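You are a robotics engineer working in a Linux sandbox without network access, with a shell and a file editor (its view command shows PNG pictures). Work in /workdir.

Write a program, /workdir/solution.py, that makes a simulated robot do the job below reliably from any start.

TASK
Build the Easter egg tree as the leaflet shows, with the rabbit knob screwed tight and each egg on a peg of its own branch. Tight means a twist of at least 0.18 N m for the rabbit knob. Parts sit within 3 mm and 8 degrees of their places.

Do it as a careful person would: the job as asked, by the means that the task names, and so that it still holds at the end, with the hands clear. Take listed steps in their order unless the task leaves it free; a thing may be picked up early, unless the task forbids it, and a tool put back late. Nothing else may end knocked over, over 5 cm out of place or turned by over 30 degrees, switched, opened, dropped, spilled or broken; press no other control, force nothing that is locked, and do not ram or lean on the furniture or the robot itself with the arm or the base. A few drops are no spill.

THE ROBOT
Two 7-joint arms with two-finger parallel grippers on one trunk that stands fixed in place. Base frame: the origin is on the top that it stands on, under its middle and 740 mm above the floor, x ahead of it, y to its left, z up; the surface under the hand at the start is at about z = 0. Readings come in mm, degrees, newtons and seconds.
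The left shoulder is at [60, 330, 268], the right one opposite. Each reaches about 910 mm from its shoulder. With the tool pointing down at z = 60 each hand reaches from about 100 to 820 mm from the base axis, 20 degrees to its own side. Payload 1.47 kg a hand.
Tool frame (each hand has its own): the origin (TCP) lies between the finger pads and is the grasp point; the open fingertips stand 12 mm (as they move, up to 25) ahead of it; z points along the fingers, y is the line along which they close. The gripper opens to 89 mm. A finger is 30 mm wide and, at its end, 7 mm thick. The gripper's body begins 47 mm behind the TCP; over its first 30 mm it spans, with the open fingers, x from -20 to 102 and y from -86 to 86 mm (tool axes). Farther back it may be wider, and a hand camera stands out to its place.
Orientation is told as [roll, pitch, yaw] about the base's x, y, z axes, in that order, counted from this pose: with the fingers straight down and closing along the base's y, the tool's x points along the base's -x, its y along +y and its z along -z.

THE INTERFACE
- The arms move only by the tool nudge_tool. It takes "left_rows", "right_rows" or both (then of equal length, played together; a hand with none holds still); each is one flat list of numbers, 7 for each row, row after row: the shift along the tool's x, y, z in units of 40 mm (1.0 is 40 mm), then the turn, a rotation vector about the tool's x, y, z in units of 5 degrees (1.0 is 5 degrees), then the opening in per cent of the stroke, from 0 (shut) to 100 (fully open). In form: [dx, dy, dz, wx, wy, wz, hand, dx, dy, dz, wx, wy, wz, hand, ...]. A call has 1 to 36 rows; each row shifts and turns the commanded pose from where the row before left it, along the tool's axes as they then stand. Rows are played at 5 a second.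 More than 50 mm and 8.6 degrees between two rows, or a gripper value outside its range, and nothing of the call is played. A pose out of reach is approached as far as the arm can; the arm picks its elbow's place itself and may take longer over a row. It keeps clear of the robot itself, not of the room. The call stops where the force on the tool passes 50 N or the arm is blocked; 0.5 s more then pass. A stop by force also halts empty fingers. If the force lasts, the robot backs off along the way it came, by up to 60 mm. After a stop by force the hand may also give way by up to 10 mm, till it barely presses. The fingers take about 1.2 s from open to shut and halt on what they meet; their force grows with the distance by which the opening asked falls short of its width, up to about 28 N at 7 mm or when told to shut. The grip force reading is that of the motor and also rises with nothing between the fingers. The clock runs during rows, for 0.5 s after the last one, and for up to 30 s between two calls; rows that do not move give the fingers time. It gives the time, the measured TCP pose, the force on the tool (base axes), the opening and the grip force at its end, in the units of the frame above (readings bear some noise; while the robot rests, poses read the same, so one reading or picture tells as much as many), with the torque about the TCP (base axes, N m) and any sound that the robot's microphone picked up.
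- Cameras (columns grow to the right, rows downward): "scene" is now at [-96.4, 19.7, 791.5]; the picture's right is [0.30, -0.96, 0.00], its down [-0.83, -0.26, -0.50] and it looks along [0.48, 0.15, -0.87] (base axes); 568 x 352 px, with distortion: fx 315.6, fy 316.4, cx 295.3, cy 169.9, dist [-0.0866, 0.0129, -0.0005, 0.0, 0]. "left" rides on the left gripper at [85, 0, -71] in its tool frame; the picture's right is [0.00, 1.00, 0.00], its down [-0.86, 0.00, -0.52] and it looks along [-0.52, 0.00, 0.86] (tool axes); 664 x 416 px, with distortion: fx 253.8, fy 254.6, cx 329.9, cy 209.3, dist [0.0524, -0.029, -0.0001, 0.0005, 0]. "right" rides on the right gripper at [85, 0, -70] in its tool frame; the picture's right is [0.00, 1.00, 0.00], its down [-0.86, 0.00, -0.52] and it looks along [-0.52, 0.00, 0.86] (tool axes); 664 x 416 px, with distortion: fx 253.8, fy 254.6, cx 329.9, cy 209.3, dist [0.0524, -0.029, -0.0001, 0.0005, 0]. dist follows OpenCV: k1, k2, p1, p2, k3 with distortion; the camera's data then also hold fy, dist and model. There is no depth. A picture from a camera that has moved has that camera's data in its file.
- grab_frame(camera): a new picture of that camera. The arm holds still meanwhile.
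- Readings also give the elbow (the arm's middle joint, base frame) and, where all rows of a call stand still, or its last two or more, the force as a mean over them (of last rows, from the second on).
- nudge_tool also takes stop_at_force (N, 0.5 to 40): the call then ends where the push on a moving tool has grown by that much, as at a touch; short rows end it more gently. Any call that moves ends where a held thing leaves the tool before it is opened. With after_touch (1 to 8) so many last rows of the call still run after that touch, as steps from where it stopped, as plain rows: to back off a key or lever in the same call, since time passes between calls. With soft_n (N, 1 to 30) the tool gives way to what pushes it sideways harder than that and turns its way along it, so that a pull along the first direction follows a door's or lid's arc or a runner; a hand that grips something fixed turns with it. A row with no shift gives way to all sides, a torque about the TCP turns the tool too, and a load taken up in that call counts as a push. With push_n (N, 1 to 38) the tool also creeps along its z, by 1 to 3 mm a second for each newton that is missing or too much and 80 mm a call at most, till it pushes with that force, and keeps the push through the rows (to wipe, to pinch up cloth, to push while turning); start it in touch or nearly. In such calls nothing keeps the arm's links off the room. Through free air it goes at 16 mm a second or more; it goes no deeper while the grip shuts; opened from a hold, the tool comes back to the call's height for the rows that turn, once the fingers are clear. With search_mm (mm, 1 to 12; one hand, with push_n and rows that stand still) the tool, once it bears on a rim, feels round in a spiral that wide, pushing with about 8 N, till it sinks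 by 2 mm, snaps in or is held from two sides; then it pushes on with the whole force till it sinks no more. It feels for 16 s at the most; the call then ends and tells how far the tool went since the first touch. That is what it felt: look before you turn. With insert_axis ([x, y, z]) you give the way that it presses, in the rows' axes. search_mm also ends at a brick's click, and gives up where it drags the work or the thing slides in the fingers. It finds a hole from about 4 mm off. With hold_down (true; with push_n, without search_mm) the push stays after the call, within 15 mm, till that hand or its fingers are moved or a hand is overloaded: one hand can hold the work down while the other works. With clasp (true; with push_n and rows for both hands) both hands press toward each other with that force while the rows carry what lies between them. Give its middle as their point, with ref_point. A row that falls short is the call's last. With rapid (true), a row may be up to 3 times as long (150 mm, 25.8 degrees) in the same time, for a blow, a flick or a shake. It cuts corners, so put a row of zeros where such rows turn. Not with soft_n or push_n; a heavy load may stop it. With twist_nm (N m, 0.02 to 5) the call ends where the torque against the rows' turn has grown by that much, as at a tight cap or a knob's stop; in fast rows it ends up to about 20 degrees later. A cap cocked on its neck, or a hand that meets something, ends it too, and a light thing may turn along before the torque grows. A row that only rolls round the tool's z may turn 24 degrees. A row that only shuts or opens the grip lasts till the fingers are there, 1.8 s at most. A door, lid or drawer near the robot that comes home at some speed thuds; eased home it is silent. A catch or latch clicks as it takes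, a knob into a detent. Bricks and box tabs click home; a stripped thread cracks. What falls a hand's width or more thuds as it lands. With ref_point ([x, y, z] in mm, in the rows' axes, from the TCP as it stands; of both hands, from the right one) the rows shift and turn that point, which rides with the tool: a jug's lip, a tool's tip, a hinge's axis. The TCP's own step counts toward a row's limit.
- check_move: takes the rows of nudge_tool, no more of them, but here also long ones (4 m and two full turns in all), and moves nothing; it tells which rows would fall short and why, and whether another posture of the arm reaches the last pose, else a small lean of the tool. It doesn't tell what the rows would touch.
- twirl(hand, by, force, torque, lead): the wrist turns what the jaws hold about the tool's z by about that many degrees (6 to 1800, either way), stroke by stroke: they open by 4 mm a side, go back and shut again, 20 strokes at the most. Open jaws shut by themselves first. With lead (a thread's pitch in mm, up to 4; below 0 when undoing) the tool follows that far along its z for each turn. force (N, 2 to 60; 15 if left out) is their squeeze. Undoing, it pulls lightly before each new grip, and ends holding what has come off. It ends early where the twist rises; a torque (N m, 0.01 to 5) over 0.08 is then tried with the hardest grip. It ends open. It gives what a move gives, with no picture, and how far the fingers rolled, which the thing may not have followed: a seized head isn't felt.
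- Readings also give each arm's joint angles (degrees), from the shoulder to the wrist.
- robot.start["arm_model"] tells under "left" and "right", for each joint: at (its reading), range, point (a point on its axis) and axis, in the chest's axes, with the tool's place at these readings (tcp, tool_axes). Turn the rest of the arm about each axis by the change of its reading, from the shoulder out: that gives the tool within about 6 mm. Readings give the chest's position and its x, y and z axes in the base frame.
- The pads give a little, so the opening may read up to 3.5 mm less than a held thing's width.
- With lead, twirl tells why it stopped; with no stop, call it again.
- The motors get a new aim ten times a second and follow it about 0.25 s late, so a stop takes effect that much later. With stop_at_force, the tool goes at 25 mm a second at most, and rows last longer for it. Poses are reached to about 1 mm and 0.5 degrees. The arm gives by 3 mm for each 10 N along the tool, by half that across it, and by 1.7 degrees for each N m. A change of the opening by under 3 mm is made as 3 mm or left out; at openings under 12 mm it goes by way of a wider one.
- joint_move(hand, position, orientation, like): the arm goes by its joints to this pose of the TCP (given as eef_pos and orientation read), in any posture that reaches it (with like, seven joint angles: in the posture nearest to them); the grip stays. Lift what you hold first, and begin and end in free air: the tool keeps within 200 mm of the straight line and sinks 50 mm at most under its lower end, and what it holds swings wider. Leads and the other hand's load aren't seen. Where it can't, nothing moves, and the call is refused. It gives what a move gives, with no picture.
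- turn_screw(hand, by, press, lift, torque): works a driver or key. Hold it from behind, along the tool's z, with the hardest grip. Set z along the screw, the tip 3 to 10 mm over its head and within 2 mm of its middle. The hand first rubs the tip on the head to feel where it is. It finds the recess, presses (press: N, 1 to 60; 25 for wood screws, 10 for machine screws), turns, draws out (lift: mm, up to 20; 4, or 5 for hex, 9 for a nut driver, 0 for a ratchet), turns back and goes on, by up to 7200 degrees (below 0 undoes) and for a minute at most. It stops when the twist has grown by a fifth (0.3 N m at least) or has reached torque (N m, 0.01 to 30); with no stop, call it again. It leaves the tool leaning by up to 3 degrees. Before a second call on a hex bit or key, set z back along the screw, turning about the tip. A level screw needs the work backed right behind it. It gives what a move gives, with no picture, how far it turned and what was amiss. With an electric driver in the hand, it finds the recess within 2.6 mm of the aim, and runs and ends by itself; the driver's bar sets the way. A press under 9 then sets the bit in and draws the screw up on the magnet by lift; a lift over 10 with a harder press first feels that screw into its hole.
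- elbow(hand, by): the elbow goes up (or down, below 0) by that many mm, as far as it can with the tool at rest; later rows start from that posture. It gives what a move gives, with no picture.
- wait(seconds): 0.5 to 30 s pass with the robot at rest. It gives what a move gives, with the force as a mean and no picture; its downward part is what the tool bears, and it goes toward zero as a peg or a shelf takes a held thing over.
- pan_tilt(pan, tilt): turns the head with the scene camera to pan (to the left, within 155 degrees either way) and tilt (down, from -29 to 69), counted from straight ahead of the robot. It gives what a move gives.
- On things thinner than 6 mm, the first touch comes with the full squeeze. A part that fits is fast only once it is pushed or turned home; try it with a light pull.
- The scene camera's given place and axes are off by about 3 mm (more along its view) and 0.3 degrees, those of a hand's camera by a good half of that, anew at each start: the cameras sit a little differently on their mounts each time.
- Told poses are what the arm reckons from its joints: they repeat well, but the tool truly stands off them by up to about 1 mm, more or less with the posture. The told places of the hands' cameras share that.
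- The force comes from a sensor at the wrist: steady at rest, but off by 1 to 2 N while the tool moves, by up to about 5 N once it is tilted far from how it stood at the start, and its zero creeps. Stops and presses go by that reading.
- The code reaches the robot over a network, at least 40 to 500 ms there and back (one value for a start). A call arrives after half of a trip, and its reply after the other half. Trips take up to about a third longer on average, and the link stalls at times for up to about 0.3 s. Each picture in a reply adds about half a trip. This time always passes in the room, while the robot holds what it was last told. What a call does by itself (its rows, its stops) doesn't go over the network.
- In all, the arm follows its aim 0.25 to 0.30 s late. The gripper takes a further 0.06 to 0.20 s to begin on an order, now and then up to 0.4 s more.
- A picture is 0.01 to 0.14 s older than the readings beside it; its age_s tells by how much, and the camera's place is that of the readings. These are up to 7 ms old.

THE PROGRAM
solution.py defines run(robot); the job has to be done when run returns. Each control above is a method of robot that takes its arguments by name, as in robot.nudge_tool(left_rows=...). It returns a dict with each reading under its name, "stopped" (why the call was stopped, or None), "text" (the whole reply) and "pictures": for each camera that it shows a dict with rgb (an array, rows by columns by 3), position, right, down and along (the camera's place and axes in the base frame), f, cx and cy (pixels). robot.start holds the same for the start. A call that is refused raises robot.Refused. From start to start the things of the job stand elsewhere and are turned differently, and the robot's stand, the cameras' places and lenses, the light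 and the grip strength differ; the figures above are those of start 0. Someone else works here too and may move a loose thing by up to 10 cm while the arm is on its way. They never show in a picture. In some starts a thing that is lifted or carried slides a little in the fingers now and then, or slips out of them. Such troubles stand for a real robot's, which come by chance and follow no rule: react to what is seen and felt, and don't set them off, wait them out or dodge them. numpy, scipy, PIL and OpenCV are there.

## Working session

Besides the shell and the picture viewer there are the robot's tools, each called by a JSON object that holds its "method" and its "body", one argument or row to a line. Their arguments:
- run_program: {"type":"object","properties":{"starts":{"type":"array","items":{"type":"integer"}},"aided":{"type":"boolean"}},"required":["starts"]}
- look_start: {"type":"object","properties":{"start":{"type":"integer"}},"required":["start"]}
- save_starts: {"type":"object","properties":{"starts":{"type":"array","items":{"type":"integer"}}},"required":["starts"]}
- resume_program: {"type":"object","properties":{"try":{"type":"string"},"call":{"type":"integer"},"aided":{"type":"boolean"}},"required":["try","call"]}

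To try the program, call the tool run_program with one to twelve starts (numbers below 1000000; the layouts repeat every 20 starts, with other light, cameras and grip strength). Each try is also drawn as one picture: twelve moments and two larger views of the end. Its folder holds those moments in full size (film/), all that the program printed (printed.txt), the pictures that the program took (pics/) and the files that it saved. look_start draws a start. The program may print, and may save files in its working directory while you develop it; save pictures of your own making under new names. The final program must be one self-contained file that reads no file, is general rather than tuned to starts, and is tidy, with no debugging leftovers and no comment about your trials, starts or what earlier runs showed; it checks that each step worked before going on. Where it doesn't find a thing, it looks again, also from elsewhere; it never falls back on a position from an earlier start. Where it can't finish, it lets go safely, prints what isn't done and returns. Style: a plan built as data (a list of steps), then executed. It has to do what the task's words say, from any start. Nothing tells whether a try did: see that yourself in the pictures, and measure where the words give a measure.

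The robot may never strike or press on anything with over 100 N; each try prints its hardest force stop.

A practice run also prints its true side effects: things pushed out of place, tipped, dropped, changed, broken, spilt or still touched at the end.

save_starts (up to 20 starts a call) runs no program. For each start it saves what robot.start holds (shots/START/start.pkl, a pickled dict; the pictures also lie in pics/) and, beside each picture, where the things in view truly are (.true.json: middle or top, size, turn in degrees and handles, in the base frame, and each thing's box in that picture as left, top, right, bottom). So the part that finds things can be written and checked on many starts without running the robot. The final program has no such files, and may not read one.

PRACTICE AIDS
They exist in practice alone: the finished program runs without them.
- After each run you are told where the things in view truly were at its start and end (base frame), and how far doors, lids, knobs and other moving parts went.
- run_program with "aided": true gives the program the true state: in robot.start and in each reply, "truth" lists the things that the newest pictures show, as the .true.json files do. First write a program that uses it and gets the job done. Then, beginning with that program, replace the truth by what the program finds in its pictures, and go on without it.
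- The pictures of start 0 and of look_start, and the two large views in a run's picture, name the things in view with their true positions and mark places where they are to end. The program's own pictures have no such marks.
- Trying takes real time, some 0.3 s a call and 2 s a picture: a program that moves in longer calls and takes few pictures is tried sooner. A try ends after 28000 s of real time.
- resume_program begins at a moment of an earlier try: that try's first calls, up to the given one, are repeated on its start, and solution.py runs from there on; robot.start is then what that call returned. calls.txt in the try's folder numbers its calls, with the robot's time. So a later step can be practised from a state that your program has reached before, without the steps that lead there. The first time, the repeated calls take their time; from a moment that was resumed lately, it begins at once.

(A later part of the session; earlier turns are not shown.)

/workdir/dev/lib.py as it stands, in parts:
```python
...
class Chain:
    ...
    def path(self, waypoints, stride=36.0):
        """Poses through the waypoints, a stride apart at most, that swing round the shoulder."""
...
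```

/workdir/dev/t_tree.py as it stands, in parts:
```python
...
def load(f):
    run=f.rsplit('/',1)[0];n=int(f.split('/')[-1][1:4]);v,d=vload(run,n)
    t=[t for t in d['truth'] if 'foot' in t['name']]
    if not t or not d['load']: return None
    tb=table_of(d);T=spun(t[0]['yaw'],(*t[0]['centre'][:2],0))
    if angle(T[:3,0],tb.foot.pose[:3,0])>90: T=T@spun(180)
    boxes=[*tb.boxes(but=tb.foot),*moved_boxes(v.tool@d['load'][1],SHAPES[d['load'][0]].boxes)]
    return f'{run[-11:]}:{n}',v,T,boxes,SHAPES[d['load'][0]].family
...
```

{"method": "run_program", "body": {
  "starts": [182,189,170,171,172,173,174,175,177,168,180,181]
}}

```text
start 182: the program ran to its end; ended at 1106 s after 404 calls; force stops 0; side effects: none; picture: runs/046_start182/film.png
truly, at the start (base frame, mm): egg tree foot middle [329.0, 10.0, 105.0], turned -90.0 degrees; longest branch middle [280.0, 266.0, 13.0], turned -2.0 degrees; wooden bead middle [186.0, 76.0, 17.0], turned -134.0 degrees; pink peg egg middle [410.0, -136.0, 25.0], turned 0.0 degrees; pink peg egg middle [329.0, -325.0, 25.0], turned 124.0 degrees; long branch middle [436.0, 422.0, 13.0], turned -4.0 degrees; wooden bead middle [121.0, -211.0, 17.0], turned 147.0 degrees; blue peg egg middle [445.0, -309.0, 25.0], turned -88.0 degrees; blue peg egg middle [181.0, -316.0, 25.0], turned -95.0 degrees; short branch middle [312.0, 163.0, 13.0], turned 9.0 degrees; wooden bead middle [266.0, -393.0, 17.0], turned 71.0 degrees; yellow peg egg middle [521.0, -259.0, 25.0], turned -37.0 degrees; yellow peg egg middle [220.0, -39.0, 25.0], turned 15.0 degrees; shortest branch middle [212.0, 419.0, 13.0], turned 95.0 degrees; purple peg egg middle [606.0, -315.0, 25.0], turned -154.0 degrees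; purple peg egg middle [129.0, -93.0, 25.0], turned -162.0 degrees
truly, at the end (base frame, mm): egg tree foot middle [329.0, 11.0, 105.0], turned -90.0 degrees; longest branch middle [329.0, 11.0, 52.0], turned 90.0 degrees; wooden bead middle [329.0, 12.0, 71.0], turned -119.0 degrees; pink peg egg middle [329.0, 126.0, 79.0], turned 44.0 degrees; pink peg egg middle [328.0, -104.0, 79.0], turned -129.0 degrees; long branch middle [330.0, 11.0, 100.0], turned -1.0 degrees; wooden bead middle [328.0, 11.0, 119.0], turned 144.0 degrees; blue peg egg middle [235.0, 12.0, 127.0], turned -30.0 degrees; blue peg egg middle [424.0, 10.0, 127.0], turned -65.0 degrees; short branch middle [329.0, 11.0, 148.0], turned -91.0 degrees; wooden bead middle [329.0, 11.0, 167.0], turned 145.0 degrees; yellow peg egg middle [331.0, 81.0, 175.0], turned -10.0 degrees; yellow peg egg middle [328.0, -58.0, 174.0], turned 29.0 degrees; shortest branch middle [329.0, 11.0, 196.0], turned -2.0 degrees; purple peg egg middle [279.0, 13.0, 222.0], turned -96.0 degrees; purple peg egg middle [380.0, 10.0, 222.0], turned -118.0 degrees
Done: survey
Done: site foot
Done: make room
Done: put on longest branch
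Done: put on bead
Done: put on long branch
Done: put on bead
Setback in step 'put on short branch': the short branch slipped out of the right hand
Done: site foot
Done: make room
Done: put on short branch
Done: put on bead
Done: put on shortest branch
Done: screw on rabbit knob
Done: put on pink egg
Done: put on pink egg
Done: put on blue egg
Done: put on blue egg
Done: put on yellow egg
Done: put on yellow egg
Done: put on purple egg
Done: put on purple egg
Done: inspect

start 189: the program ran to its end; ended at 1177 s after 397 calls; force stops 0; side effects: none; picture: runs/046_start189/film.png
truly, at the start (base frame, mm): egg tree foot middle [350.0, -34.0, 105.0], turned -89.0 degrees; longest branch middle [316.0, 200.0, 13.0], turned 5.0 degrees; wooden bead middle [228.0, -279.0, 17.0], turned 27.0 degrees; pink peg egg middle [499.0, -315.0, 25.0], turned 131.0 degrees; pink peg egg middle [335.0, -215.0, 25.0], turned 126.0 degrees; long branch middle [475.0, 408.0, 13.0], turned -35.0 degrees; wooden bead middle [432.0, -247.0, 17.0], turned -162.0 degrees; blue peg egg middle [150.0, -71.0, 25.0], turned 46.0 degrees; blue peg egg middle [261.0, -175.0, 25.0], turned 94.0 degrees; short branch middle [166.0, 49.0, 13.0], turned 28.0 degrees; wooden bead middle [462.0, -415.0, 17.0], turned 102.0 degrees; yellow peg egg middle [232.0, -86.0, 25.0], turned 54.0 degrees; yellow peg egg middle [382.0, -432.0, 25.0], turned 71.0 degrees; shortest branch middle [429.0, 270.0, 13.0], turned 176.0 degrees; purple peg egg middle [159.0, -333.0, 25.0], turned -158.0 degrees; purple peg egg middle [360.0, -338.0, 25.0], turned 77.0 degrees
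truly, at the end (base frame, mm): egg tree foot middle [349.0, -32.0, 105.0], turned -89.0 degrees; longest branch middle [349.0, -32.0, 52.0], turned 90.0 degrees; wooden bead middle [349.0, -33.0, 71.0], turned 103.0 degrees; pink peg egg middle [350.0, -147.0, 79.0], turned 160.0 degrees; pink peg egg middle [348.0, 83.0, 79.0], turned 153.0 degrees; long branch middle [350.0, -32.0, 100.0], turned 0.0 degrees; wooden bead middle [350.0, -32.0, 119.0], turned -162.0 degrees; blue peg egg middle [444.0, -32.0, 127.0], turned 91.0 degrees; blue peg egg middle [256.0, -32.0, 127.0], turned 94.0 degrees; short branch middle [349.0, -32.0, 148.0], turned 90.0 degrees; wooden bead middle [350.0, -32.0, 167.0], turned 162.0 degrees; yellow peg egg middle [348.0, -102.0, 175.0], turned 71.0 degrees; yellow peg egg middle [350.0, 37.0, 174.0], turned 146.0 degrees; shortest branch middle [349.0, -33.0, 196.0], turned 179.0 degrees; purple peg egg middle [400.0, -34.0, 222.0], turned -130.0 degrees; purple peg egg middle [299.0, -32.0, 222.0], turned 123.0 degrees
Done: survey
Done: site foot
Done: make room
Done: put on longest branch
Done: put on bead
Done: put on long branch
Done: put on bead
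Done: put on short branch
Done: put on bead
Setback in step 'put on shortest branch': the fingers did not close on the shortest branch
Done: site foot
Done: make room
Done: put on shortest branch
Done: screw on rabbit knob
Done: put on pink egg
Done: put on pink egg
Done: put on blue egg
Done: put on blue egg
Done: put on yellow egg
Done: put on yellow egg
Done: put on purple egg
Done: put on purple egg
Done: inspect

start 170: the program ran to its end; ended at 1040 s after 358 calls; force stops 0; side effects: none; picture: runs/046_start170/film.png
truly, at the start (base frame, mm): egg tree foot middle [323.0, -6.0, 105.0], turned -89.0 degrees; longest branch middle [282.0, 257.0, 13.0], turned -2.0 degrees; wooden bead middle [432.0, -244.0, 17.0], turned -4.0 degrees; pink peg egg middle [115.0, -124.0, 25.0], turned -93.0 degrees; pink peg egg middle [255.0, -357.0, 25.0], turned 51.0 degrees; long branch middle [321.0, 482.0, 13.0], turned 107.0 degrees; wooden bead middle [115.0, -14.0, 17.0], turned 162.0 degrees; blue peg egg middle [238.0, -428.0, 25.0], turned 124.0 degrees; blue peg egg middle [418.0, -414.0, 25.0], turned 120.0 degrees; short branch middle [353.0, 180.0, 13.0], turned 0.0 degrees; wooden bead middle [43.0, -181.0, 17.0], turned 10.0 degrees; yellow peg egg middle [436.0, -103.0, 25.0], turned -20.0 degrees; yellow peg egg middle [357.0, -174.0, 25.0], turned -53.0 degrees; shortest branch middle [384.0, 312.0, 13.0], turned 0.0 degrees; purple peg egg middle [292.0, -198.0, 25.0], turned -77.0 degrees; purple peg egg middle [380.0, -314.0, 25.0], turned 21.0 degrees
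truly, at the end (base frame, mm): egg tree foot middle [323.0, -5.0, 105.0], turned -90.0 degrees; longest branch middle [323.0, -5.0, 52.0], turned 90.0 degrees; pink peg egg middle [324.0, 110.0, 79.0], turned -45.0 degrees; pink peg egg middle [323.0, -120.0, 79.0], turned -85.0 degrees; long branch middle [322.0, -5.0, 100.0], turned -1.0 degrees; wooden bead middle [323.0, -4.0, 71.0], turned 143.0 degrees; blue peg egg middle [416.0, -6.0, 127.0], turned -178.0 degrees; blue peg egg middle [228.0, -4.0, 127.0], turned -165.0 degrees; short branch middle [323.0, -5.0, 148.0], turned -91.0 degrees; wooden bead middle [323.0, -4.0, 167.0], turned 53.0 degrees; yellow peg egg middle [321.0, -75.0, 175.0], turned -7.0 degrees; yellow peg egg middle [324.0, 64.0, 175.0], turned -39.0 degrees; shortest branch middle [323.0, -5.0, 196.0], turned -2.0 degrees; purple peg egg middle [273.0, -4.0, 222.0], turned -31.0 degrees; purple peg egg middle [373.0, -7.0, 222.0], turned 66.0 degrees; rabbit knob middle [323.0, -5.0, 227.0], turned 1.0 degrees
Done: survey
Done: site foot
Done: make room
Done: put on longest branch
Done: put on bead
Done: put on long branch
Done: put on bead
Done: put on short branch
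Done: put on bead
Done: put on shortest branch
Done: screw on rabbit knob
Done: put on pink egg
Done: put on pink egg
Done: put on blue egg
Done: put on blue egg
Done: put on yellow egg
Done: put on yellow egg
Done: put on purple egg
Done: put on purple egg
Done: inspect

start 171: the program ran to its end; ended at 1053 s after 394 calls; force stops 0; side effects: none; picture: runs/046_start171/film.png
truly, at the start (base frame, mm): egg tree foot middle [228.0, 157.0, 105.0], turned -47.0 degrees; longest branch middle [430.0, 421.0, 13.0], turned 2.0 degrees; wooden bead middle [418.0, 69.0, 17.0], turned -78.0 degrees; pink peg egg middle [189.0, -190.0, 25.0], turned -151.0 degrees; pink peg egg middle [435.0, -103.0, 25.0], turned 121.0 degrees; long branch middle [273.0, 619.0, 13.0], turned -56.0 degrees; wooden bead middle [179.0, -51.0, 17.0], turned 29.0 degrees; blue peg egg middle [173.0, -116.0, 25.0], turned -107.0 degrees; blue peg egg middle [486.0, 28.0, 25.0], turned 175.0 degrees; short branch middle [293.0, 366.0, 13.0], turned -2.0 degrees; wooden bead middle [385.0, -32.0, 17.0], turned -167.0 degrees; yellow peg egg middle [426.0, 167.0, 25.0], turned -69.0 degrees; yellow peg egg middle [527.0, -190.0, 25.0], turned 79.0 degrees; shortest branch middle [350.0, 480.0, 13.0], turned 5.0 degrees; purple peg egg middle [322.0, -45.0, 25.0], turned -9.0 degrees; purple peg egg middle [413.0, -302.0, 25.0], turned 155.0 degrees
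truly, at the end (base frame, mm): egg tree foot middle [264.0, 135.0, 105.0], turned -71.0 degrees; longest branch middle [264.0, 135.0, 52.0], turned -71.0 degrees; pink peg egg middle [301.0, 27.0, 79.0], turned 169.0 degrees; pink peg egg middle [227.0, 243.0, 79.0], turned 170.0 degrees; long branch middle [264.0, 135.0, 100.0], turned 19.0 degrees; wooden bead middle [264.0, 136.0, 167.0], turned 48.0 degrees; blue peg egg middle [353.0, 165.0, 127.0], turned -59.0 degrees; blue peg egg middle [174.0, 105.0, 127.0], turned -151.0 degrees; short branch middle [264.0, 135.0, 148.0], turned -72.0 degrees; yellow peg egg middle [286.0, 68.0, 175.0], turned -96.0 degrees; yellow peg egg middle [243.0, 201.0, 175.0], turned 144.0 degrees; shortest branch middle [264.0, 134.0, 196.0], turned 18.0 degrees; purple peg egg middle [217.0, 119.0, 222.0], turned 25.0 degrees; purple peg egg middle [311.0, 149.0, 222.0], turned -159.0 degrees; rabbit knob middle [264.0, 135.0, 227.0], turned -131.0 degrees
Done: survey
Done: site foot
Done: make room
Done: put on longest branch
Done: put on bead
Setback in step 'put on long branch': the long branch is not where it was seen
Done: site foot
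Done: make room
Done: put on long branch
Done: put on bead
Done: put on short branch
Done: put on bead
Done: put on shortest branch
Done: screw on rabbit knob
Done: put on pink egg
Done: put on pink egg
Done: put on blue egg
Done: put on blue egg
Done: put on yellow egg
Done: put on yellow egg
Done: put on purple egg
Done: put on purple egg
Done: inspect

start 172: the program ran to its end; ended at 1091 s after 368 calls; force stops 0; side effects: none; picture: runs/046_start172/film.png
truly, at the start (base frame, mm): egg tree foot middle [388.0, -130.0, 105.0], turned -92.0 degrees; longest branch middle [415.0, 127.0, 13.0], turned 0.0 degrees; wooden bead middle [248.0, -268.0, 17.0], turned -85.0 degrees; pink peg egg middle [230.0, -111.0, 25.0], turned -147.0 degrees; pink peg egg middle [395.0, -297.0, 25.0], turned 146.0 degrees; long branch middle [372.0, 333.0, 13.0], turned 112.0 degrees; wooden bead middle [390.0, -497.0, 17.0], turned -6.0 degrees; blue peg egg middle [533.0, -410.0, 25.0], turned 56.0 degrees; blue peg egg middle [178.0, -231.0, 25.0], turned 56.0 degrees; short branch middle [346.0, 61.0, 13.0], turned 2.0 degrees; wooden bead middle [510.0, -581.0, 17.0], turned 90.0 degrees; yellow peg egg middle [495.0, -316.0, 25.0], turned -4.0 degrees; yellow peg egg middle [504.0, -520.0, 25.0], turned 52.0 degrees; shortest branch middle [398.0, 191.0, 13.0], turned -5.0 degrees; purple peg egg middle [499.0, -114.0, 25.0], turned -155.0 degrees; purple peg egg middle [413.0, -571.0, 25.0], turned -139.0 degrees
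truly, at the end (base frame, mm): egg tree foot middle [387.0, -130.0, 105.0], turned -93.0 degrees; longest branch middle [387.0, -129.0, 52.0], turned -93.0 degrees; wooden bead middle [387.0, -129.0, 119.0], turned -59.0 degrees; pink peg egg middle [381.0, -244.0, 79.0], turned -119.0 degrees; pink peg egg middle [393.0, -15.0, 79.0], turned -96.0 degrees; long branch middle [387.0, -129.0, 100.0], turned 176.0 degrees; wooden bead middle [387.0, -129.0, 71.0], turned 49.0 degrees; blue peg egg middle [481.0, -136.0, 127.0], turned 96.0 degrees; blue peg egg middle [293.0, -123.0, 127.0], turned -95.0 degrees; short branch middle [388.0, -129.0, 148.0], turned 86.0 degrees; wooden bead middle [387.0, -130.0, 167.0], turned -152.0 degrees; yellow peg egg middle [383.0, -199.0, 175.0], turned 9.0 degrees; yellow peg egg middle [392.0, -59.0, 175.0], turned 124.0 degrees; shortest branch middle [388.0, -129.0, 196.0], turned -5.0 degrees; purple peg egg middle [338.0, -124.0, 222.0], turned -156.0 degrees; purple peg egg middle [437.0, -134.0, 222.0], turned -85.0 degrees
Done: survey
Done: site foot
Done: make room
Done: put on longest branch
Done: put on bead
Done: put on long branch
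Done: put on bead
Done: put on short branch
Done: put on bead
Done: put on shortest branch
Setback in step 'screw on rabbit knob': there is no clear way for the right hand
Done: site foot
Done: make room
Done: screw on rabbit knob
Done: put on pink egg
Done: put on pink egg
Done: put on blue egg
Done: put on blue egg
Done: put on yellow egg
Done: put on yellow egg
Done: put on purple egg
Done: put on purple egg
Done: inspect

start 173: the program ran to its end; ended at 954 s after 349 calls; force stops 0; side effects: none; picture: runs/046_start173/film.png
truly, at the start (base frame, mm): egg tree foot middle [339.0, -15.0, 105.0], turned -102.0 degrees; longest branch middle [433.0, 275.0, 13.0], turned -180.0 degrees; wooden bead middle [364.0, -268.0, 17.0], turned -108.0 degrees; pink peg egg middle [319.0, -456.0, 25.0], turned -101.0 degrees; pink peg egg middle [355.0, -204.0, 25.0], turned 91.0 degrees; long branch middle [520.0, 483.0, 13.0], turned 144.0 degrees; wooden bead middle [455.0, -303.0, 17.0], turned -105.0 degrees; blue peg egg middle [458.0, -442.0, 25.0], turned 48.0 degrees; blue peg egg middle [472.0, -67.0, 25.0], turned 10.0 degrees; short branch middle [284.0, 204.0, 13.0], turned 163.0 degrees; wooden bead middle [646.0, -306.0, 17.0], turned 91.0 degrees; yellow peg egg middle [205.0, -235.0, 25.0], turned 163.0 degrees; yellow peg egg middle [354.0, -352.0, 25.0], turned 4.0 degrees; shortest branch middle [450.0, 207.0, 13.0], turned -1.0 degrees; purple peg egg middle [207.0, -430.0, 25.0], turned 30.0 degrees; purple peg egg middle [440.0, -208.0, 25.0], turned 164.0 degrees
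truly, at the end (base frame, mm): egg tree foot middle [338.0, -16.0, 105.0], turned -102.0 degrees; longest branch middle [338.0, -17.0, 52.0], turned 77.0 degrees; wooden bead middle [338.0, -16.0, 119.0], turned -49.0 degrees; pink peg egg middle [312.0, -129.0, 79.0], turned -129.0 degrees; pink peg egg middle [363.0, 96.0, 79.0], turned 138.0 degrees; long branch middle [337.0, -16.0, 100.0], turned 167.0 degrees; blue peg egg middle [429.0, -38.0, 127.0], turned 93.0 degrees; blue peg egg middle [245.0, 5.0, 127.0], turned -127.0 degrees; short branch middle [338.0, -16.0, 148.0], turned 76.0 degrees; wooden bead middle [337.0, -17.0, 167.0], turned 134.0 degrees; yellow peg egg middle [354.0, 52.0, 175.0], turned -165.0 degrees; yellow peg egg middle [321.0, -85.0, 175.0], turned 50.0 degrees; shortest branch middle [338.0, -16.0, 196.0], turned -15.0 degrees; purple peg egg middle [386.0, -29.0, 222.0], turned 89.0 degrees; purple peg egg middle [290.0, -3.0, 222.0], turned -163.0 degrees; rabbit knob middle [338.0, -16.0, 227.0], turned -73.0 degrees
Done: survey
Done: site foot
Done: make room
Done: put on longest branch
Done: put on bead
Done: put on long branch
Done: put on bead
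Done: put on short branch
Done: put on bead
Done: put on shortest branch
Done: screw on rabbit knob
Done: put on pink egg
Done: put on pink egg
Done: put on blue egg
Done: put on blue egg
Done: put on yellow egg
Done: put on yellow egg
Done: put on purple egg
Done: put on purple egg
Done: inspect

start 174: the program ran to its end; ended at 1180 s after 432 calls; force stops 0; side effects: none; picture: runs/046_start174/film.png
truly, at the start (base frame, mm): egg tree foot middle [324.0, 116.0, 105.0], turned -13.0 degrees; longest branch middle [345.0, 331.0, 13.0], turned -9.0 degrees; wooden bead middle [332.0, -14.0, 17.0], turned -100.0 degrees; pink peg egg middle [429.0, -68.0, 25.0], turned -134.0 degrees; pink peg egg middle [225.0, -358.0, 25.0], turned -84.0 degrees; long branch middle [179.0, 456.0, 13.0], turned 12.0 degrees; wooden bead middle [480.0, -237.0, 17.0], turned -30.0 degrees; blue peg egg middle [302.0, -373.0, 25.0], turned 49.0 degrees; blue peg egg middle [567.0, -222.0, 25.0], turned 58.0 degrees; short branch middle [241.0, 258.0, 13.0], turned 177.0 degrees; wooden bead middle [262.0, -155.0, 17.0], turned -22.0 degrees; yellow peg egg middle [180.0, -38.0, 25.0], turned -132.0 degrees; yellow peg egg middle [296.0, -299.0, 25.0], turned 131.0 degrees; shortest branch middle [328.0, 627.0, 13.0], turned 88.0 degrees; purple peg egg middle [386.0, -215.0, 25.0], turned 141.0 degrees; purple peg egg middle [190.0, -170.0, 25.0], turned 89.0 degrees
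truly, at the end (base frame, mm): egg tree foot middle [261.0, 152.0, 105.0], turned -15.0 degrees; longest branch middle [260.0, 153.0, 52.0], turned -15.0 degrees; wooden bead middle [260.0, 152.0, 71.0], turned -69.0 degrees; pink peg egg middle [150.0, 182.0, 79.0], turned -88.0 degrees; pink peg egg middle [372.0, 123.0, 79.0], turned -129.0 degrees; long branch middle [261.0, 152.0, 100.0], turned -105.0 degrees; wooden bead middle [260.0, 152.0, 167.0], turned 14.0 degrees; blue peg egg middle [285.0, 243.0, 127.0], turned 125.0 degrees; blue peg egg middle [236.0, 61.0, 127.0], turned 104.0 degrees; short branch middle [260.0, 152.0, 148.0], turned 164.0 degrees; wooden bead middle [261.0, 153.0, 119.0], turned -113.0 degrees; yellow peg egg middle [193.0, 171.0, 175.0], turned -132.0 degrees; yellow peg egg middle [327.0, 133.0, 175.0], turned 160.0 degrees; shortest branch middle [260.0, 152.0, 196.0], turned -107.0 degrees; purple peg egg middle [274.0, 200.0, 222.0], turned 169.0 degrees; purple peg egg middle [246.0, 103.0, 222.0], turned 105.0 degrees
Done: survey
Done: site foot
Setback in step 'make room': the right hand did not arrive: stopped in row 13 (right hand): the arm was blocked; the commanded pose is now the measured one
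Done: site foot
Setback in step 'make room': there is no room to take the short branch
Done: site foot
Done: make room
Done: put on longest branch
Done: put on bead
Done: put on long branch
Done: put on bead
Done: put on short branch
Done: put on bead
Done: put on shortest branch
Done: screw on rabbit knob
Done: put on pink egg
Done: put on pink egg
Done: put on blue egg
Done: put on blue egg
Setback in step 'put on yellow egg': the yellow egg has slid too far between the fingers
Done: site foot
Done: make room
Done: put on yellow egg
Done: put on yellow egg
Done: put on purple egg
Done: put on purple egg
Done: inspect

start 175: the program ran to its end; ended at 1244 s after 404 calls; force stops 0; side effects: none; picture: runs/046_start175/film.png
truly, at the start (base frame, mm): egg tree foot middle [305.0, 89.0, 105.0], turned -9.0 degrees; longest branch middle [423.0, 312.0, 13.0], turned -2.0 degrees; wooden bead middle [168.0, -221.0, 17.0], turned -10.0 degrees; pink peg egg middle [475.0, -39.0, 25.0], turned 152.0 degrees; pink peg egg middle [446.0, -149.0, 25.0], turned -92.0 degrees; long branch middle [198.0, 512.0, 13.0], turned -171.0 degrees; wooden bead middle [458.0, 63.0, 17.0], turned 125.0 degrees; blue peg egg middle [232.0, -135.0, 25.0], turned 4.0 degrees; blue peg egg middle [521.0, -302.0, 25.0], turned 40.0 degrees; short branch middle [367.0, 228.0, 13.0], turned -180.0 degrees; wooden bead middle [315.0, -134.0, 17.0], turned -82.0 degrees; yellow peg egg middle [325.0, -50.0, 25.0], turned -71.0 degrees; yellow peg egg middle [579.0, -233.0, 25.0], turned 36.0 degrees; shortest branch middle [420.0, 370.0, 13.0], turned 5.0 degrees; purple peg egg middle [374.0, -339.0, 25.0], turned 164.0 degrees; purple peg egg middle [357.0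, -408.0, 25.0], turned -121.0 degrees
truly, at the end (base frame, mm): egg tree foot middle [305.0, 90.0, 105.0], turned -16.0 degrees; longest branch middle [305.0, 90.0, 52.0], turned -16.0 degrees; wooden bead middle [304.0, 90.0, 167.0], turned 47.0 degrees; pink peg egg middle [194.0, 122.0, 79.0], turned -170.0 degrees; pink peg egg middle [415.0, 58.0, 79.0], turned -78.0 degrees; long branch middle [304.0, 90.0, 100.0], turned 73.0 degrees; wooden bead middle [304.0, 91.0, 71.0], turned 143.0 degrees; blue peg egg middle [277.0, 0.0, 127.0], turned 17.0 degrees; blue peg egg middle [331.0, 181.0, 127.0], turned 99.0 degrees; short branch middle [305.0, 91.0, 148.0], turned 163.0 degrees; wooden bead middle [304.0, 90.0, 119.0], turned -115.0 degrees; yellow peg egg middle [372.0, 71.0, 175.0], turned -44.0 degrees; yellow peg egg middle [238.0, 111.0, 175.0], turned 95.0 degrees; shortest branch middle [304.0, 90.0, 196.0], turned -108.0 degrees; purple peg egg middle [290.0, 43.0, 222.0], turned -135.0 degrees; purple peg egg middle [320.0, 138.0, 222.0], turned -49.0 degrees
Done: survey
Done: site foot
Done: make room
Done: put on longest branch
Done: put on bead
Done: put on long branch
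Done: put on bead
Done: put on short branch
Done: put on bead
Done: put on shortest branch
Done: screw on rabbit knob
Done: put on pink egg
Setback in step 'put on pink egg': the pink egg lies otherwise than it seemed
Done: site foot
Done: make room
Done: put on pink egg
Done: put on blue egg
Done: put on blue egg
Done: put on yellow egg
Done: put on yellow egg
Done: put on purple egg
Done: put on purple egg
Done: inspect

start 177: the program ran to its end; ended at 960 s after 357 calls; force stops 0; side effects: none; picture: runs/046_start177/film.png
truly, at the start (base frame, mm): egg tree foot middle [416.0, 85.0, 105.0], turned -66.0 degrees; longest branch middle [490.0, 329.0, 13.0], turned 178.0 degrees; wooden bead middle [503.0, -311.0, 17.0], turned 124.0 degrees; pink peg egg middle [269.0, -61.0, 25.0], turned -166.0 degrees; pink peg egg middle [433.0, -282.0, 25.0], turned 105.0 degrees; long branch middle [274.0, 477.0, 13.0], turned -165.0 degrees; wooden bead middle [259.0, -166.0, 17.0], turned -21.0 degrees; blue peg egg middle [430.0, -128.0, 25.0], turned 102.0 degrees; blue peg egg middle [420.0, -205.0, 25.0], turned -6.0 degrees; short branch middle [193.0, 226.0, 13.0], turned -68.0 degrees; wooden bead middle [133.0, -237.0, 17.0], turned 76.0 degrees; yellow peg egg middle [483.0, -210.0, 25.0], turned 162.0 degrees; yellow peg egg middle [578.0, -254.0, 25.0], turned -128.0 degrees; shortest branch middle [489.0, 470.0, 13.0], turned 89.0 degrees; purple peg egg middle [494.0, -141.0, 25.0], turned 71.0 degrees; purple peg egg middle [313.0, -383.0, 25.0], turned -180.0 degrees
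truly, at the end (base frame, mm): egg tree foot middle [415.0, 86.0, 105.0], turned -67.0 degrees; longest branch middle [415.0, 87.0, 52.0], turned 113.0 degrees; wooden bead middle [415.0, 86.0, 119.0], turned 176.0 degrees; pink peg egg middle [370.0, 193.0, 79.0], turned -112.0 degrees; pink peg egg middle [460.0, -19.0, 79.0], turned 128.0 degrees; long branch middle [415.0, 86.0, 100.0], turned -157.0 degrees; wooden bead middle [415.0, 87.0, 71.0], turned 18.0 degrees; blue peg egg middle [328.0, 50.0, 127.0], turned 111.0 degrees; blue peg egg middle [502.0, 122.0, 127.0], turned 15.0 degrees; short branch middle [415.0, 86.0, 148.0], turned -68.0 degrees; wooden bead middle [415.0, 87.0, 167.0], turned 128.0 degrees; yellow peg egg middle [389.0, 151.0, 175.0], turned -175.0 degrees; yellow peg egg middle [440.0, 21.0, 175.0], turned -88.0 degrees; shortest branch middle [415.0, 86.0, 196.0], turned 21.0 degrees; purple peg egg middle [369.0, 68.0, 222.0], turned 66.0 degrees; purple peg egg middle [462.0, 104.0, 222.0], turned -113.0 degrees
Done: survey
Done: site foot
Done: make room
Done: put on longest branch
Done: put on bead
Done: put on long branch
Done: put on bead
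Done: put on short branch
Done: put on bead
Done: put on shortest branch
Done: screw on rabbit knob
Done: put on pink egg
Done: put on pink egg
Done: put on blue egg
Done: put on blue egg
Done: put on yellow egg
Done: put on yellow egg
Done: put on purple egg
Done: put on purple egg
Done: inspect

start 168: the program ran to its end; ended at 1004 s after 372 calls; force stops 0; side effects: none; picture: runs/046_start168/film.png
truly, at the start (base frame, mm): egg tree foot middle [262.0, 208.0, 105.0], turned 169.0 degrees; longest branch middle [502.0, 405.0, 13.0], turned -2.0 degrees; wooden bead middle [245.0, -181.0, 17.0], turned 28.0 degrees; pink peg egg middle [416.0, -177.0, 25.0], turned -109.0 degrees; pink peg egg middle [380.0, -87.0, 25.0], turned -144.0 degrees; long branch middle [183.0, 480.0, 13.0], turned 38.0 degrees; wooden bead middle [359.0, 5.0, 17.0], turned 179.0 degrees; blue peg egg middle [141.0, 16.0, 25.0], turned 165.0 degrees; blue peg egg middle [461.0, 106.0, 25.0], turned 153.0 degrees; short branch middle [401.0, 324.0, 13.0], turned 1.0 degrees; wooden bead middle [622.0, -258.0, 17.0], turned 121.0 degrees; yellow peg egg middle [579.0, -109.0, 25.0], turned 28.0 degrees; yellow peg egg middle [243.0, -77.0, 25.0], turned 136.0 degrees; shortest branch middle [461.0, 478.0, 13.0], turned -24.0 degrees; purple peg egg middle [430.0, -260.0, 25.0], turned -92.0 degrees; purple peg egg middle [353.0, -252.0, 25.0], turned 179.0 degrees
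truly, at the end (base frame, mm): egg tree foot middle [296.0, 189.0, 105.0], turned -167.0 degrees; longest branch middle [295.0, 189.0, 52.0], turned -167.0 degrees; wooden bead middle [296.0, 189.0, 119.0], turned -21.0 degrees; pink peg egg middle [408.0, 215.0, 79.0], turned -66.0 degrees; pink peg egg middle [184.0, 164.0, 79.0], turned -100.0 degrees; long branch middle [295.0, 189.0, 100.0], turned -78.0 degrees; wooden bead middle [295.0, 189.0, 71.0], turned -169.0 degrees; blue peg egg middle [276.0, 281.0, 127.0], turned -78.0 degrees; blue peg egg middle [315.0, 97.0, 127.0], turned 136.0 degrees; short branch middle [295.0, 189.0, 148.0], turned 12.0 degrees; wooden bead middle [295.0, 189.0, 167.0], turned 177.0 degrees; yellow peg egg middle [364.0, 203.0, 175.0], turned 39.0 degrees; yellow peg egg middle [226.0, 175.0, 175.0], turned 148.0 degrees; shortest branch middle [296.0, 189.0, 196.0], turned -79.0 degrees; purple peg egg middle [286.0, 238.0, 222.0], turned -36.0 degrees; purple peg egg middle [306.0, 141.0, 222.0], turned -154.0 degrees
Done: survey
Done: site foot
Done: make room
Done: put on longest branch
Done: put on bead
Done: put on long branch
Done: put on bead
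Done: put on short branch
Done: put on bead
Done: put on shortest branch
Done: screw on rabbit knob
Done: put on pink egg
Done: put on pink egg
Done: put on blue egg
Done: put on blue egg
Done: put on yellow egg
Done: put on yellow egg
Done: put on purple egg
Done: put on purple egg
Done: inspect

start 180: the program ran to its end; ended at 1001 s after 361 calls; force stops 0; side effects: none; picture: runs/046_start180/film.png
truly, at the start (base frame, mm): egg tree foot middle [415.0, 142.0, 105.0], turned -96.0 degrees; longest branch middle [383.0, 414.0, 13.0], turned 7.0 degrees; wooden bead middle [345.0, 2.0, 17.0], turned 91.0 degrees; pink peg egg middle [402.0, -136.0, 25.0], turned -86.0 degrees; pink peg egg middle [503.0, -200.0, 25.0], turned -98.0 degrees; long branch middle [350.0, 651.0, 13.0], turned -160.0 degrees; wooden bead middle [243.0, -37.0, 17.0], turned 82.0 degrees; blue peg egg middle [295.0, -263.0, 25.0], turned 132.0 degrees; blue peg egg middle [137.0, -42.0, 25.0], turned -175.0 degrees; short branch middle [284.0, 345.0, 13.0], turned -4.0 degrees; wooden bead middle [202.0, 217.0, 17.0], turned 77.0 degrees; yellow peg egg middle [319.0, -158.0, 25.0], turned 175.0 degrees; yellow peg egg middle [482.0, -69.0, 25.0], turned 48.0 degrees; shortest branch middle [394.0, 540.0, 13.0], turned 177.0 degrees; purple peg egg middle [246.0, -133.0, 25.0], turned -177.0 degrees; purple peg egg middle [469.0, -305.0, 25.0], turned 152.0 degrees
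truly, at the end (base frame, mm): egg tree foot middle [415.0, 144.0, 105.0], turned -96.0 degrees; longest branch middle [415.0, 144.0, 52.0], turned -96.0 degrees; wooden bead middle [415.0, 145.0, 119.0], turned 100.0 degrees; pink peg egg middle [428.0, 259.0, 79.0], turned -37.0 degrees; pink peg egg middle [403.0, 29.0, 79.0], turned -73.0 degrees; long branch middle [415.0, 145.0, 100.0], turned 173.0 degrees; wooden bead middle [414.0, 145.0, 167.0], turned 120.0 degrees; blue peg egg middle [322.0, 156.0, 127.0], turned 172.0 degrees; blue peg egg middle [508.0, 133.0, 127.0], turned -122.0 degrees; short branch middle [415.0, 145.0, 148.0], turned -97.0 degrees; wooden bead middle [415.0, 145.0, 71.0], turned 40.0 degrees; yellow peg egg middle [406.0, 75.0, 175.0], turned -163.0 degrees; yellow peg egg middle [423.0, 214.0, 175.0], turned 71.0 degrees; shortest branch middle [415.0, 144.0, 196.0], turned 173.0 degrees; purple peg egg middle [365.0, 150.0, 222.0], turned -138.0 degrees; purple peg egg middle [464.0, 138.0, 222.0], turned -171.0 degrees
Done: survey
Done: site foot
Done: make room
Done: put on longest branch
Done: put on bead
Done: put on long branch
Done: put on bead
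Done: put on short branch
Done: put on bead
Done: put on shortest branch
Done: screw on rabbit knob
Done: put on pink egg
Done: put on pink egg
Done: put on blue egg
Setback in step 'put on blue egg': the blue egg lies otherwise than it seemed
Done: site foot
Done: make room
Done: put on blue egg
Done: put on yellow egg
Done: put on yellow egg
Done: put on purple egg
Done: put on purple egg
Done: inspect

start 181: the program ran to its end; ended at 992 s after 379 calls; force stops 0; side effects: none; picture: runs/046_start181/film.png
truly, at the start (base frame, mm): egg tree foot middle [399.0, -111.0, 105.0], turned 12.0 degrees; longest branch middle [401.0, 122.0, 13.0], turned -4.0 degrees; wooden bead middle [384.0, -339.0, 17.0], turned -132.0 degrees; pink peg egg middle [411.0, -430.0, 25.0], turned -127.0 degrees; pink peg egg middle [405.0, -527.0, 25.0], turned -154.0 degrees; long branch middle [252.0, 326.0, 13.0], turned -82.0 degrees; wooden bead middle [226.0, -419.0, 17.0], turned -95.0 degrees; blue peg egg middle [237.0, -578.0, 25.0], turned 40.0 degrees; blue peg egg middle [494.0, -235.0, 25.0], turned 113.0 degrees; short branch middle [410.0, 40.0, 13.0], turned -179.0 degrees; wooden bead middle [209.0, -86.0, 17.0], turned -98.0 degrees; yellow peg egg middle [240.0, -179.0, 25.0], turned -53.0 degrees; yellow peg egg middle [623.0, -438.0, 25.0], turned 75.0 degrees; shortest branch middle [413.0, 215.0, 13.0], turned -4.0 degrees; purple peg egg middle [487.0, -322.0, 25.0], turned 176.0 degrees; purple peg egg middle [295.0, -480.0, 25.0], turned 5.0 degrees
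truly, at the end (base frame, mm): egg tree foot middle [397.0, -114.0, 105.0], turned 12.0 degrees; longest branch middle [397.0, -114.0, 52.0], turned 12.0 degrees; wooden bead middle [397.0, -114.0, 119.0], turned -100.0 degrees; pink peg egg middle [510.0, -90.0, 79.0], turned -85.0 degrees; pink peg egg middle [284.0, -136.0, 79.0], turned -79.0 degrees; long branch middle [396.0, -115.0, 100.0], turned -79.0 degrees; wooden bead middle [397.0, -113.0, 167.0], turned -47.0 degrees; blue peg egg middle [378.0, -23.0, 127.0], turned 161.0 degrees; blue peg egg middle [414.0, -206.0, 127.0], turned 170.0 degrees; short branch middle [397.0, -114.0, 148.0], turned -169.0 degrees; wooden bead middle [396.0, -114.0, 71.0], turned -132.0 degrees; yellow peg egg middle [465.0, -100.0, 175.0], turned -31.0 degrees; yellow peg egg middle [328.0, -127.0, 175.0], turned 161.0 degrees; shortest branch middle [396.0, -115.0, 196.0], turned -80.0 degrees; purple peg egg middle [388.0, -65.0, 222.0], turned -142.0 degrees; purple peg egg middle [405.0, -163.0, 222.0], turned 62.0 degrees
Done: survey
Done: site foot
Done: make room
Done: put on longest branch
Done: put on bead
Done: put on long branch
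Done: put on bead
Done: put on short branch
Done: put on bead
Done: put on shortest branch
Done: screw on rabbit knob
Done: put on pink egg
Done: put on pink egg
Done: put on blue egg
Done: put on blue egg
Done: put on yellow egg
Done: put on yellow egg
Done: put on purple egg
Done: put on purple egg
Done: inspect
```

View /workdir/runs/046_start174/film.png

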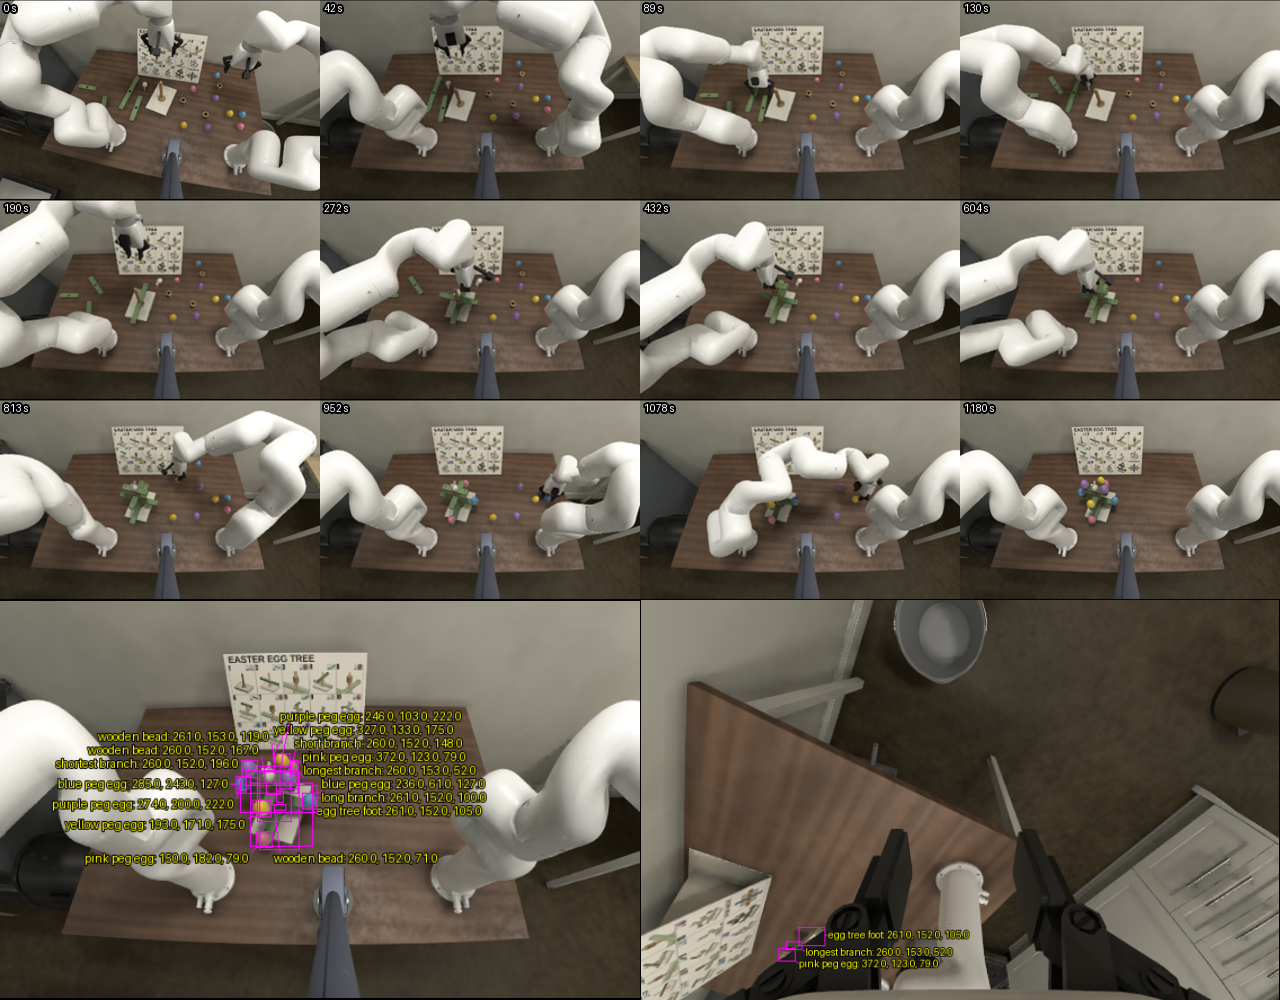

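```bash
cd /workdir; cmp solution.py dev/final_v3.py && echo same; ls runs/046_start174 runs/046_start174/film; tail -5 runs/046_start174/calls.txt | cut -c1-250; for d in runs/046_*; do echo $d; grep -n -i "twirl" $d/calls.txt | tail -2 | cut -c1-330; done; grep -n "def site_foot" -A48 solution.py
```

```text
same
runs/046_start174:
calls.txt
film
film.png
pics
printed.txt
solution.py

runs/046_start174/film:
00_0s.png
01_42s.png
02_89s.png
03_130s.png
04_190s.png
05_272s.png
06_432s.png
07_604s.png
08_813s.png
09_952s.png
10_1078s.png
11_1180s.png
428 1172.9 s grab_frame
429 1175.4 s nudge_tool
430 1178.3 s joint_move
431 1179.4 s pan_tilt
432 1179.6 s grab_frame
runs/046_start168
212:212 638.4 s twirl
214:214 657.0 s twirl
runs/046_start170
196:196 637.1 s twirl
198:198 656.9 s twirl
runs/046_start171
237:237 686.9 s twirl
239:239 706.2 s twirl
runs/046_start172
213:213 709.3 s twirl
215:215 728.7 s twirl
runs/046_start173
193:193 600.2 s twirl
195:195 619.2 s twirl
runs/046_start174
254:254 751.5 s twirl
256:256 771.2 s twirl
runs/046_start175
242:242 809.2 s twirl
244:244 829.8 s twirl
runs/046_start177
201:201 615.6 s twirl
203:203 634.7 s twirl
runs/046_start180
195:195 618.8 s twirl
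197:197 639.0 s twirl
runs/046_start181
224:224 652.4 s twirl
226:226 671.9 s twirl
runs/046_start182
244:244 745.2 s twirl
246:246 765.2 s twirl
runs/046_start189
239:239 772.6 s twirl
241:241 793.3 s twirl
2169:    def site_foot(self, _):
2170-        move = None if self.table.built else self.planner.foot_move()
2171-        if move:
2172-            self.shift_foot(move)
2173-
2174-    def make_room(self, _):
2175-        for _ in range(MOST_SHIFTS):
2176-            move = next(filter(None, map(self.planner.shift_move, self.planner.in_the_way(self.open_places()))), None)
2177-            if move is None:
2178-                return
2179-            self.shift(move)
2180-
2181-    def put_on(self, place):
2182-        if place not in self.table.built:
2183-            site = self.table.foot.pose
2184-            hand, _ = self.bring_home(place)
2185-            self.leave(hand, place)
2186-            if flat_distance(site, self.table.foot.pose) > 15:
2187-                raise Trouble("the foot has been moved")
2188-
2189-    def screw_on(self, place):
2190-        if place in self.table.built:
2191-            hand, axis = self.return_to(place)
2192-        else:
2193-            (hand, axis), self.wound = self.bring_home(place), 0
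2194-        tight = self.wind(hand, axis, (self.table.target(place) @ fitting_grasps(place.kind)[0].pose)[2, 3] + 3)
2195-        self.leave(hand, place)
2196-        if not tight or self.wound < THREAD_LENGTH:
2197-            raise Trouble(f"the {place.kind} does not go tight on its seat")
2198-
2199-    def inspect(self, _):
2200-        view = self.overview()
2201-        for place in [place for place in self.table.built if place.end]:
2202-            self.confirm(place, view)
2203-
2204-    # ---- getting through the plan
2205-
2206-    def recover(self, step):
2207-        """Gets the hand free and empty after a setback, and looks at everything anew."""
2208-        if self.move:
2209-            hand, place = self.move.hand, step.place
2210-            self.withdraw(hand)
2211-            view = self.look(hand)
2212-            if place and place not in self.table.built and not hand.load:
2213-                seen = self.in_place(place, view)
2214-                if seen.share > 0.4 and seen.support > 0.6 and seen.contrast > 0.4:
2215-                    self.table.add(place)
2216-            self.table.observe(view)
2217-            if hand.load:
```

```bash
cd /workdir; cat runs/046_start174/printed.txt | tail -8 | cut -c1-300; ls runs/046_start174/pics | tail -8; grep -n "def wind" -A36 solution.py; grep -n "def foot_move" -A34 solution.py; grep -n "^TIGHT\|^THREAD_LENGTH\|TWIST" solution.py | head
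```

```text
Setback in step 'put on yellow egg': the yellow egg has slid too far between the fingers
Done: site foot
Done: make room
Done: put on yellow egg
Done: put on yellow egg
Done: put on purple egg
Done: put on purple egg
Done: inspect
468_left.json
468_left.png
474_left.json
474_left.png
480_left.json
480_left.png
484_scene.json
484_scene.png
2142:    def wind(self, hand, axis, height):
2143-        """Turns the knob stroke by stroke, with the wrist in the middle of its range; tells whether it became tight."""
2144-        ready = hand.chain.from_polar(*hand.chain.polar(axis)[:2], height, STROKE / 2, 0)
2145-        for _ in range(MOST_STROKES):
2146-            hand.go(ready)
2147-            self.wound += STROKE
2148-            if hand.twirl(STROKE, SNUG):
2149-                hand.go(ready)
2150-                if hand.twist(STROKE, TIGHT, STEADYING_PUSH):
2151-                    return True
2152-        return False
2153-
2154-    # ---- the actions
2155-
2156-    def survey(self, _=None):
2157-        """Looks from one place after another until all parts are found."""
2158-        if self.table is None:
2159-            self.find_table()
2160-        self.table.observe(self.overview())
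2161-        views, self.surveys = self.viewpoints((0, 12, -12)[self.surveys % 3]), self.surveys + 1
2162-        while self.missing() and (view := next(views, None)):
2163-            self.table.observe(view)
2164-        if self.missing():
2165-            self.table.ghosts.clear()
2166-        if self.table.foot is None:
2167-            raise Trouble("the foot is not in sight")
2168-
2169-    def site_foot(self, _):
2170-        move = None if self.table.built else self.planner.foot_move()
2171-        if move:
2172-            self.shift_foot(move)
2173-
2174-    def make_room(self, _):
2175-        for _ in range(MOST_SHIFTS):
2176-            move = next(filter(None, map(self.planner.shift_move, self.planner.in_the_way(self.open_places()))), None)
2177-            if move is None:
2178-                return
1652:    def foot_move(self):
1653-        """A short move that takes the foot away from a cramped site; None if there is no need or no way."""
1654-        foot = self.table.foot
1655-        if self.site_room(foot.pose) > SITE_ROOM:
1656-            return None
1657-        around = self.obstacles(but=foot)
1658-        steps = itertools.product((0, 12, -12, 24, -24), (20, 42), range(0, 360, 30))
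1659-        ways = ([shifted(foot.pose @ spun(share * degrees), apply(spun(direction), (share * far, 0, 12)))
1660-                 for share in (0.5, 1)] for degrees, far, direction in steps)
1661-        sites = [shifted(way[-1], -12 * Z) for way in ways if around.gaps(way, foot.shape.boxes).min() > 8]
1662-        site = max([foot.pose, *sites], key=self.site_room)
1663-        return self.best_move(foot, [grasp(foot.shape, POST_TOP - 16, 10)], [site], HOVER)
1664-
1665-
1666-# ---------------------------------------------------------------- looking at parts and carrying them
1667-
1668-# Where the hands' cameras look from, as (distance, azimuth, roll) about the shoulder, outward counted positive.
1669-VIEWPOINTS = ((330, 0, 0), (330, -45, 0), (330, 40, 0), (280, -70, 60), (500, 0, 150), (540, -25, 0), (480, 35, 90),
1670-              (560, -40, -70))
1671-CLOSE_ROLLS = (0, 70, -70, 140, -140)
1672-
1673-
1674-def slides(load):
1675-    """Poses to which a held part may have slid between the fingers, the nearest first."""
1676-    steps = itertools.product((0, 3.5, -3.5, 7, -7, 11, -11), (0, 4, -4, 8, 12), (0, 3, -3, 7, -7, 12, -12))
1677-    for x, z, tilt in sorted(steps, key=np.linalg.norm):
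1678-        yield pose((x, 0, z), turn((0, tilt, 0))) @ load.pose
1679-
1680-
1681-def grasp_like(move, T):
1682-    """The tool pose that grasps the part of a move at pose T, turned most nearly as in the move."""
1683-    return min((T @ spun(spin) @ move.grasp for spin in move.thing.shape.spins),
1684-               key=lambda tool: np.linalg.norm(turn_between(tool, move.pick)))
1685-
1686-
```

```bash
cd /workdir; cat > /tmp/mont.py <<'EOF'
import glob, json, os, numpy as np, cv2
ends = {182:(329,11),189:(349,-32),170:(323,-5),171:(264,135),172:(387,-130),173:(338,-16),174:(261,152),175:(305,90),177:(415,86),168:(296,189),180:(415,144),181:(397,-114)}
tiles=[]
for s,(x,y) in ends.items():
    d=f'runs/046_start{s}/pics'
    best=None
    files=sorted(glob.glob(d+'/*.png'))
    hand=[f for f in files if 'scene' not in f][-3:]
    for f in hand:
        j=f[:-4]+'.json'
        if not os.path.exists(j): continue
        c=json.load(open(j))
        P=np.array([x,y,190.])-np.array(c['position'])
        z=P@np.array(c['along'])
        if z<=0: continue
        u=c['cx']+c['f']*(P@np.array(c['right']))/z; v=c['cy']+c['f']*(P@np.array(c['down']))/z
        if 60<u<600 and 30<v<380: best=(f,u,v,z,c['f'])
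    if best is None:
        print(s,'none',hand); tiles.append(np.zeros((330,330,3),np.uint8)); continue
    f,u,v,z,fo=best
    im=cv2.imread(f); r=fo*150/z
    M=np.array([[165/r,0,165-u*165/r],[0,165/r,165-v*165/r]])
    t=cv2.warpAffine(im,M,(330,330),flags=cv2.INTER_CUBIC)
    cv2.putText(t,f'{s} {os.path.basename(f)}',(4,16),0,0.5,(0,255,255),1)
    tiles.append(t)
cv2.imwrite('/tmp/ends046.png',np.vstack([np.hstack(tiles[i:i+4]) for i in (0,4,8)]))
EOF
python3 /tmp/mont.py
```

```text
(no output)
```

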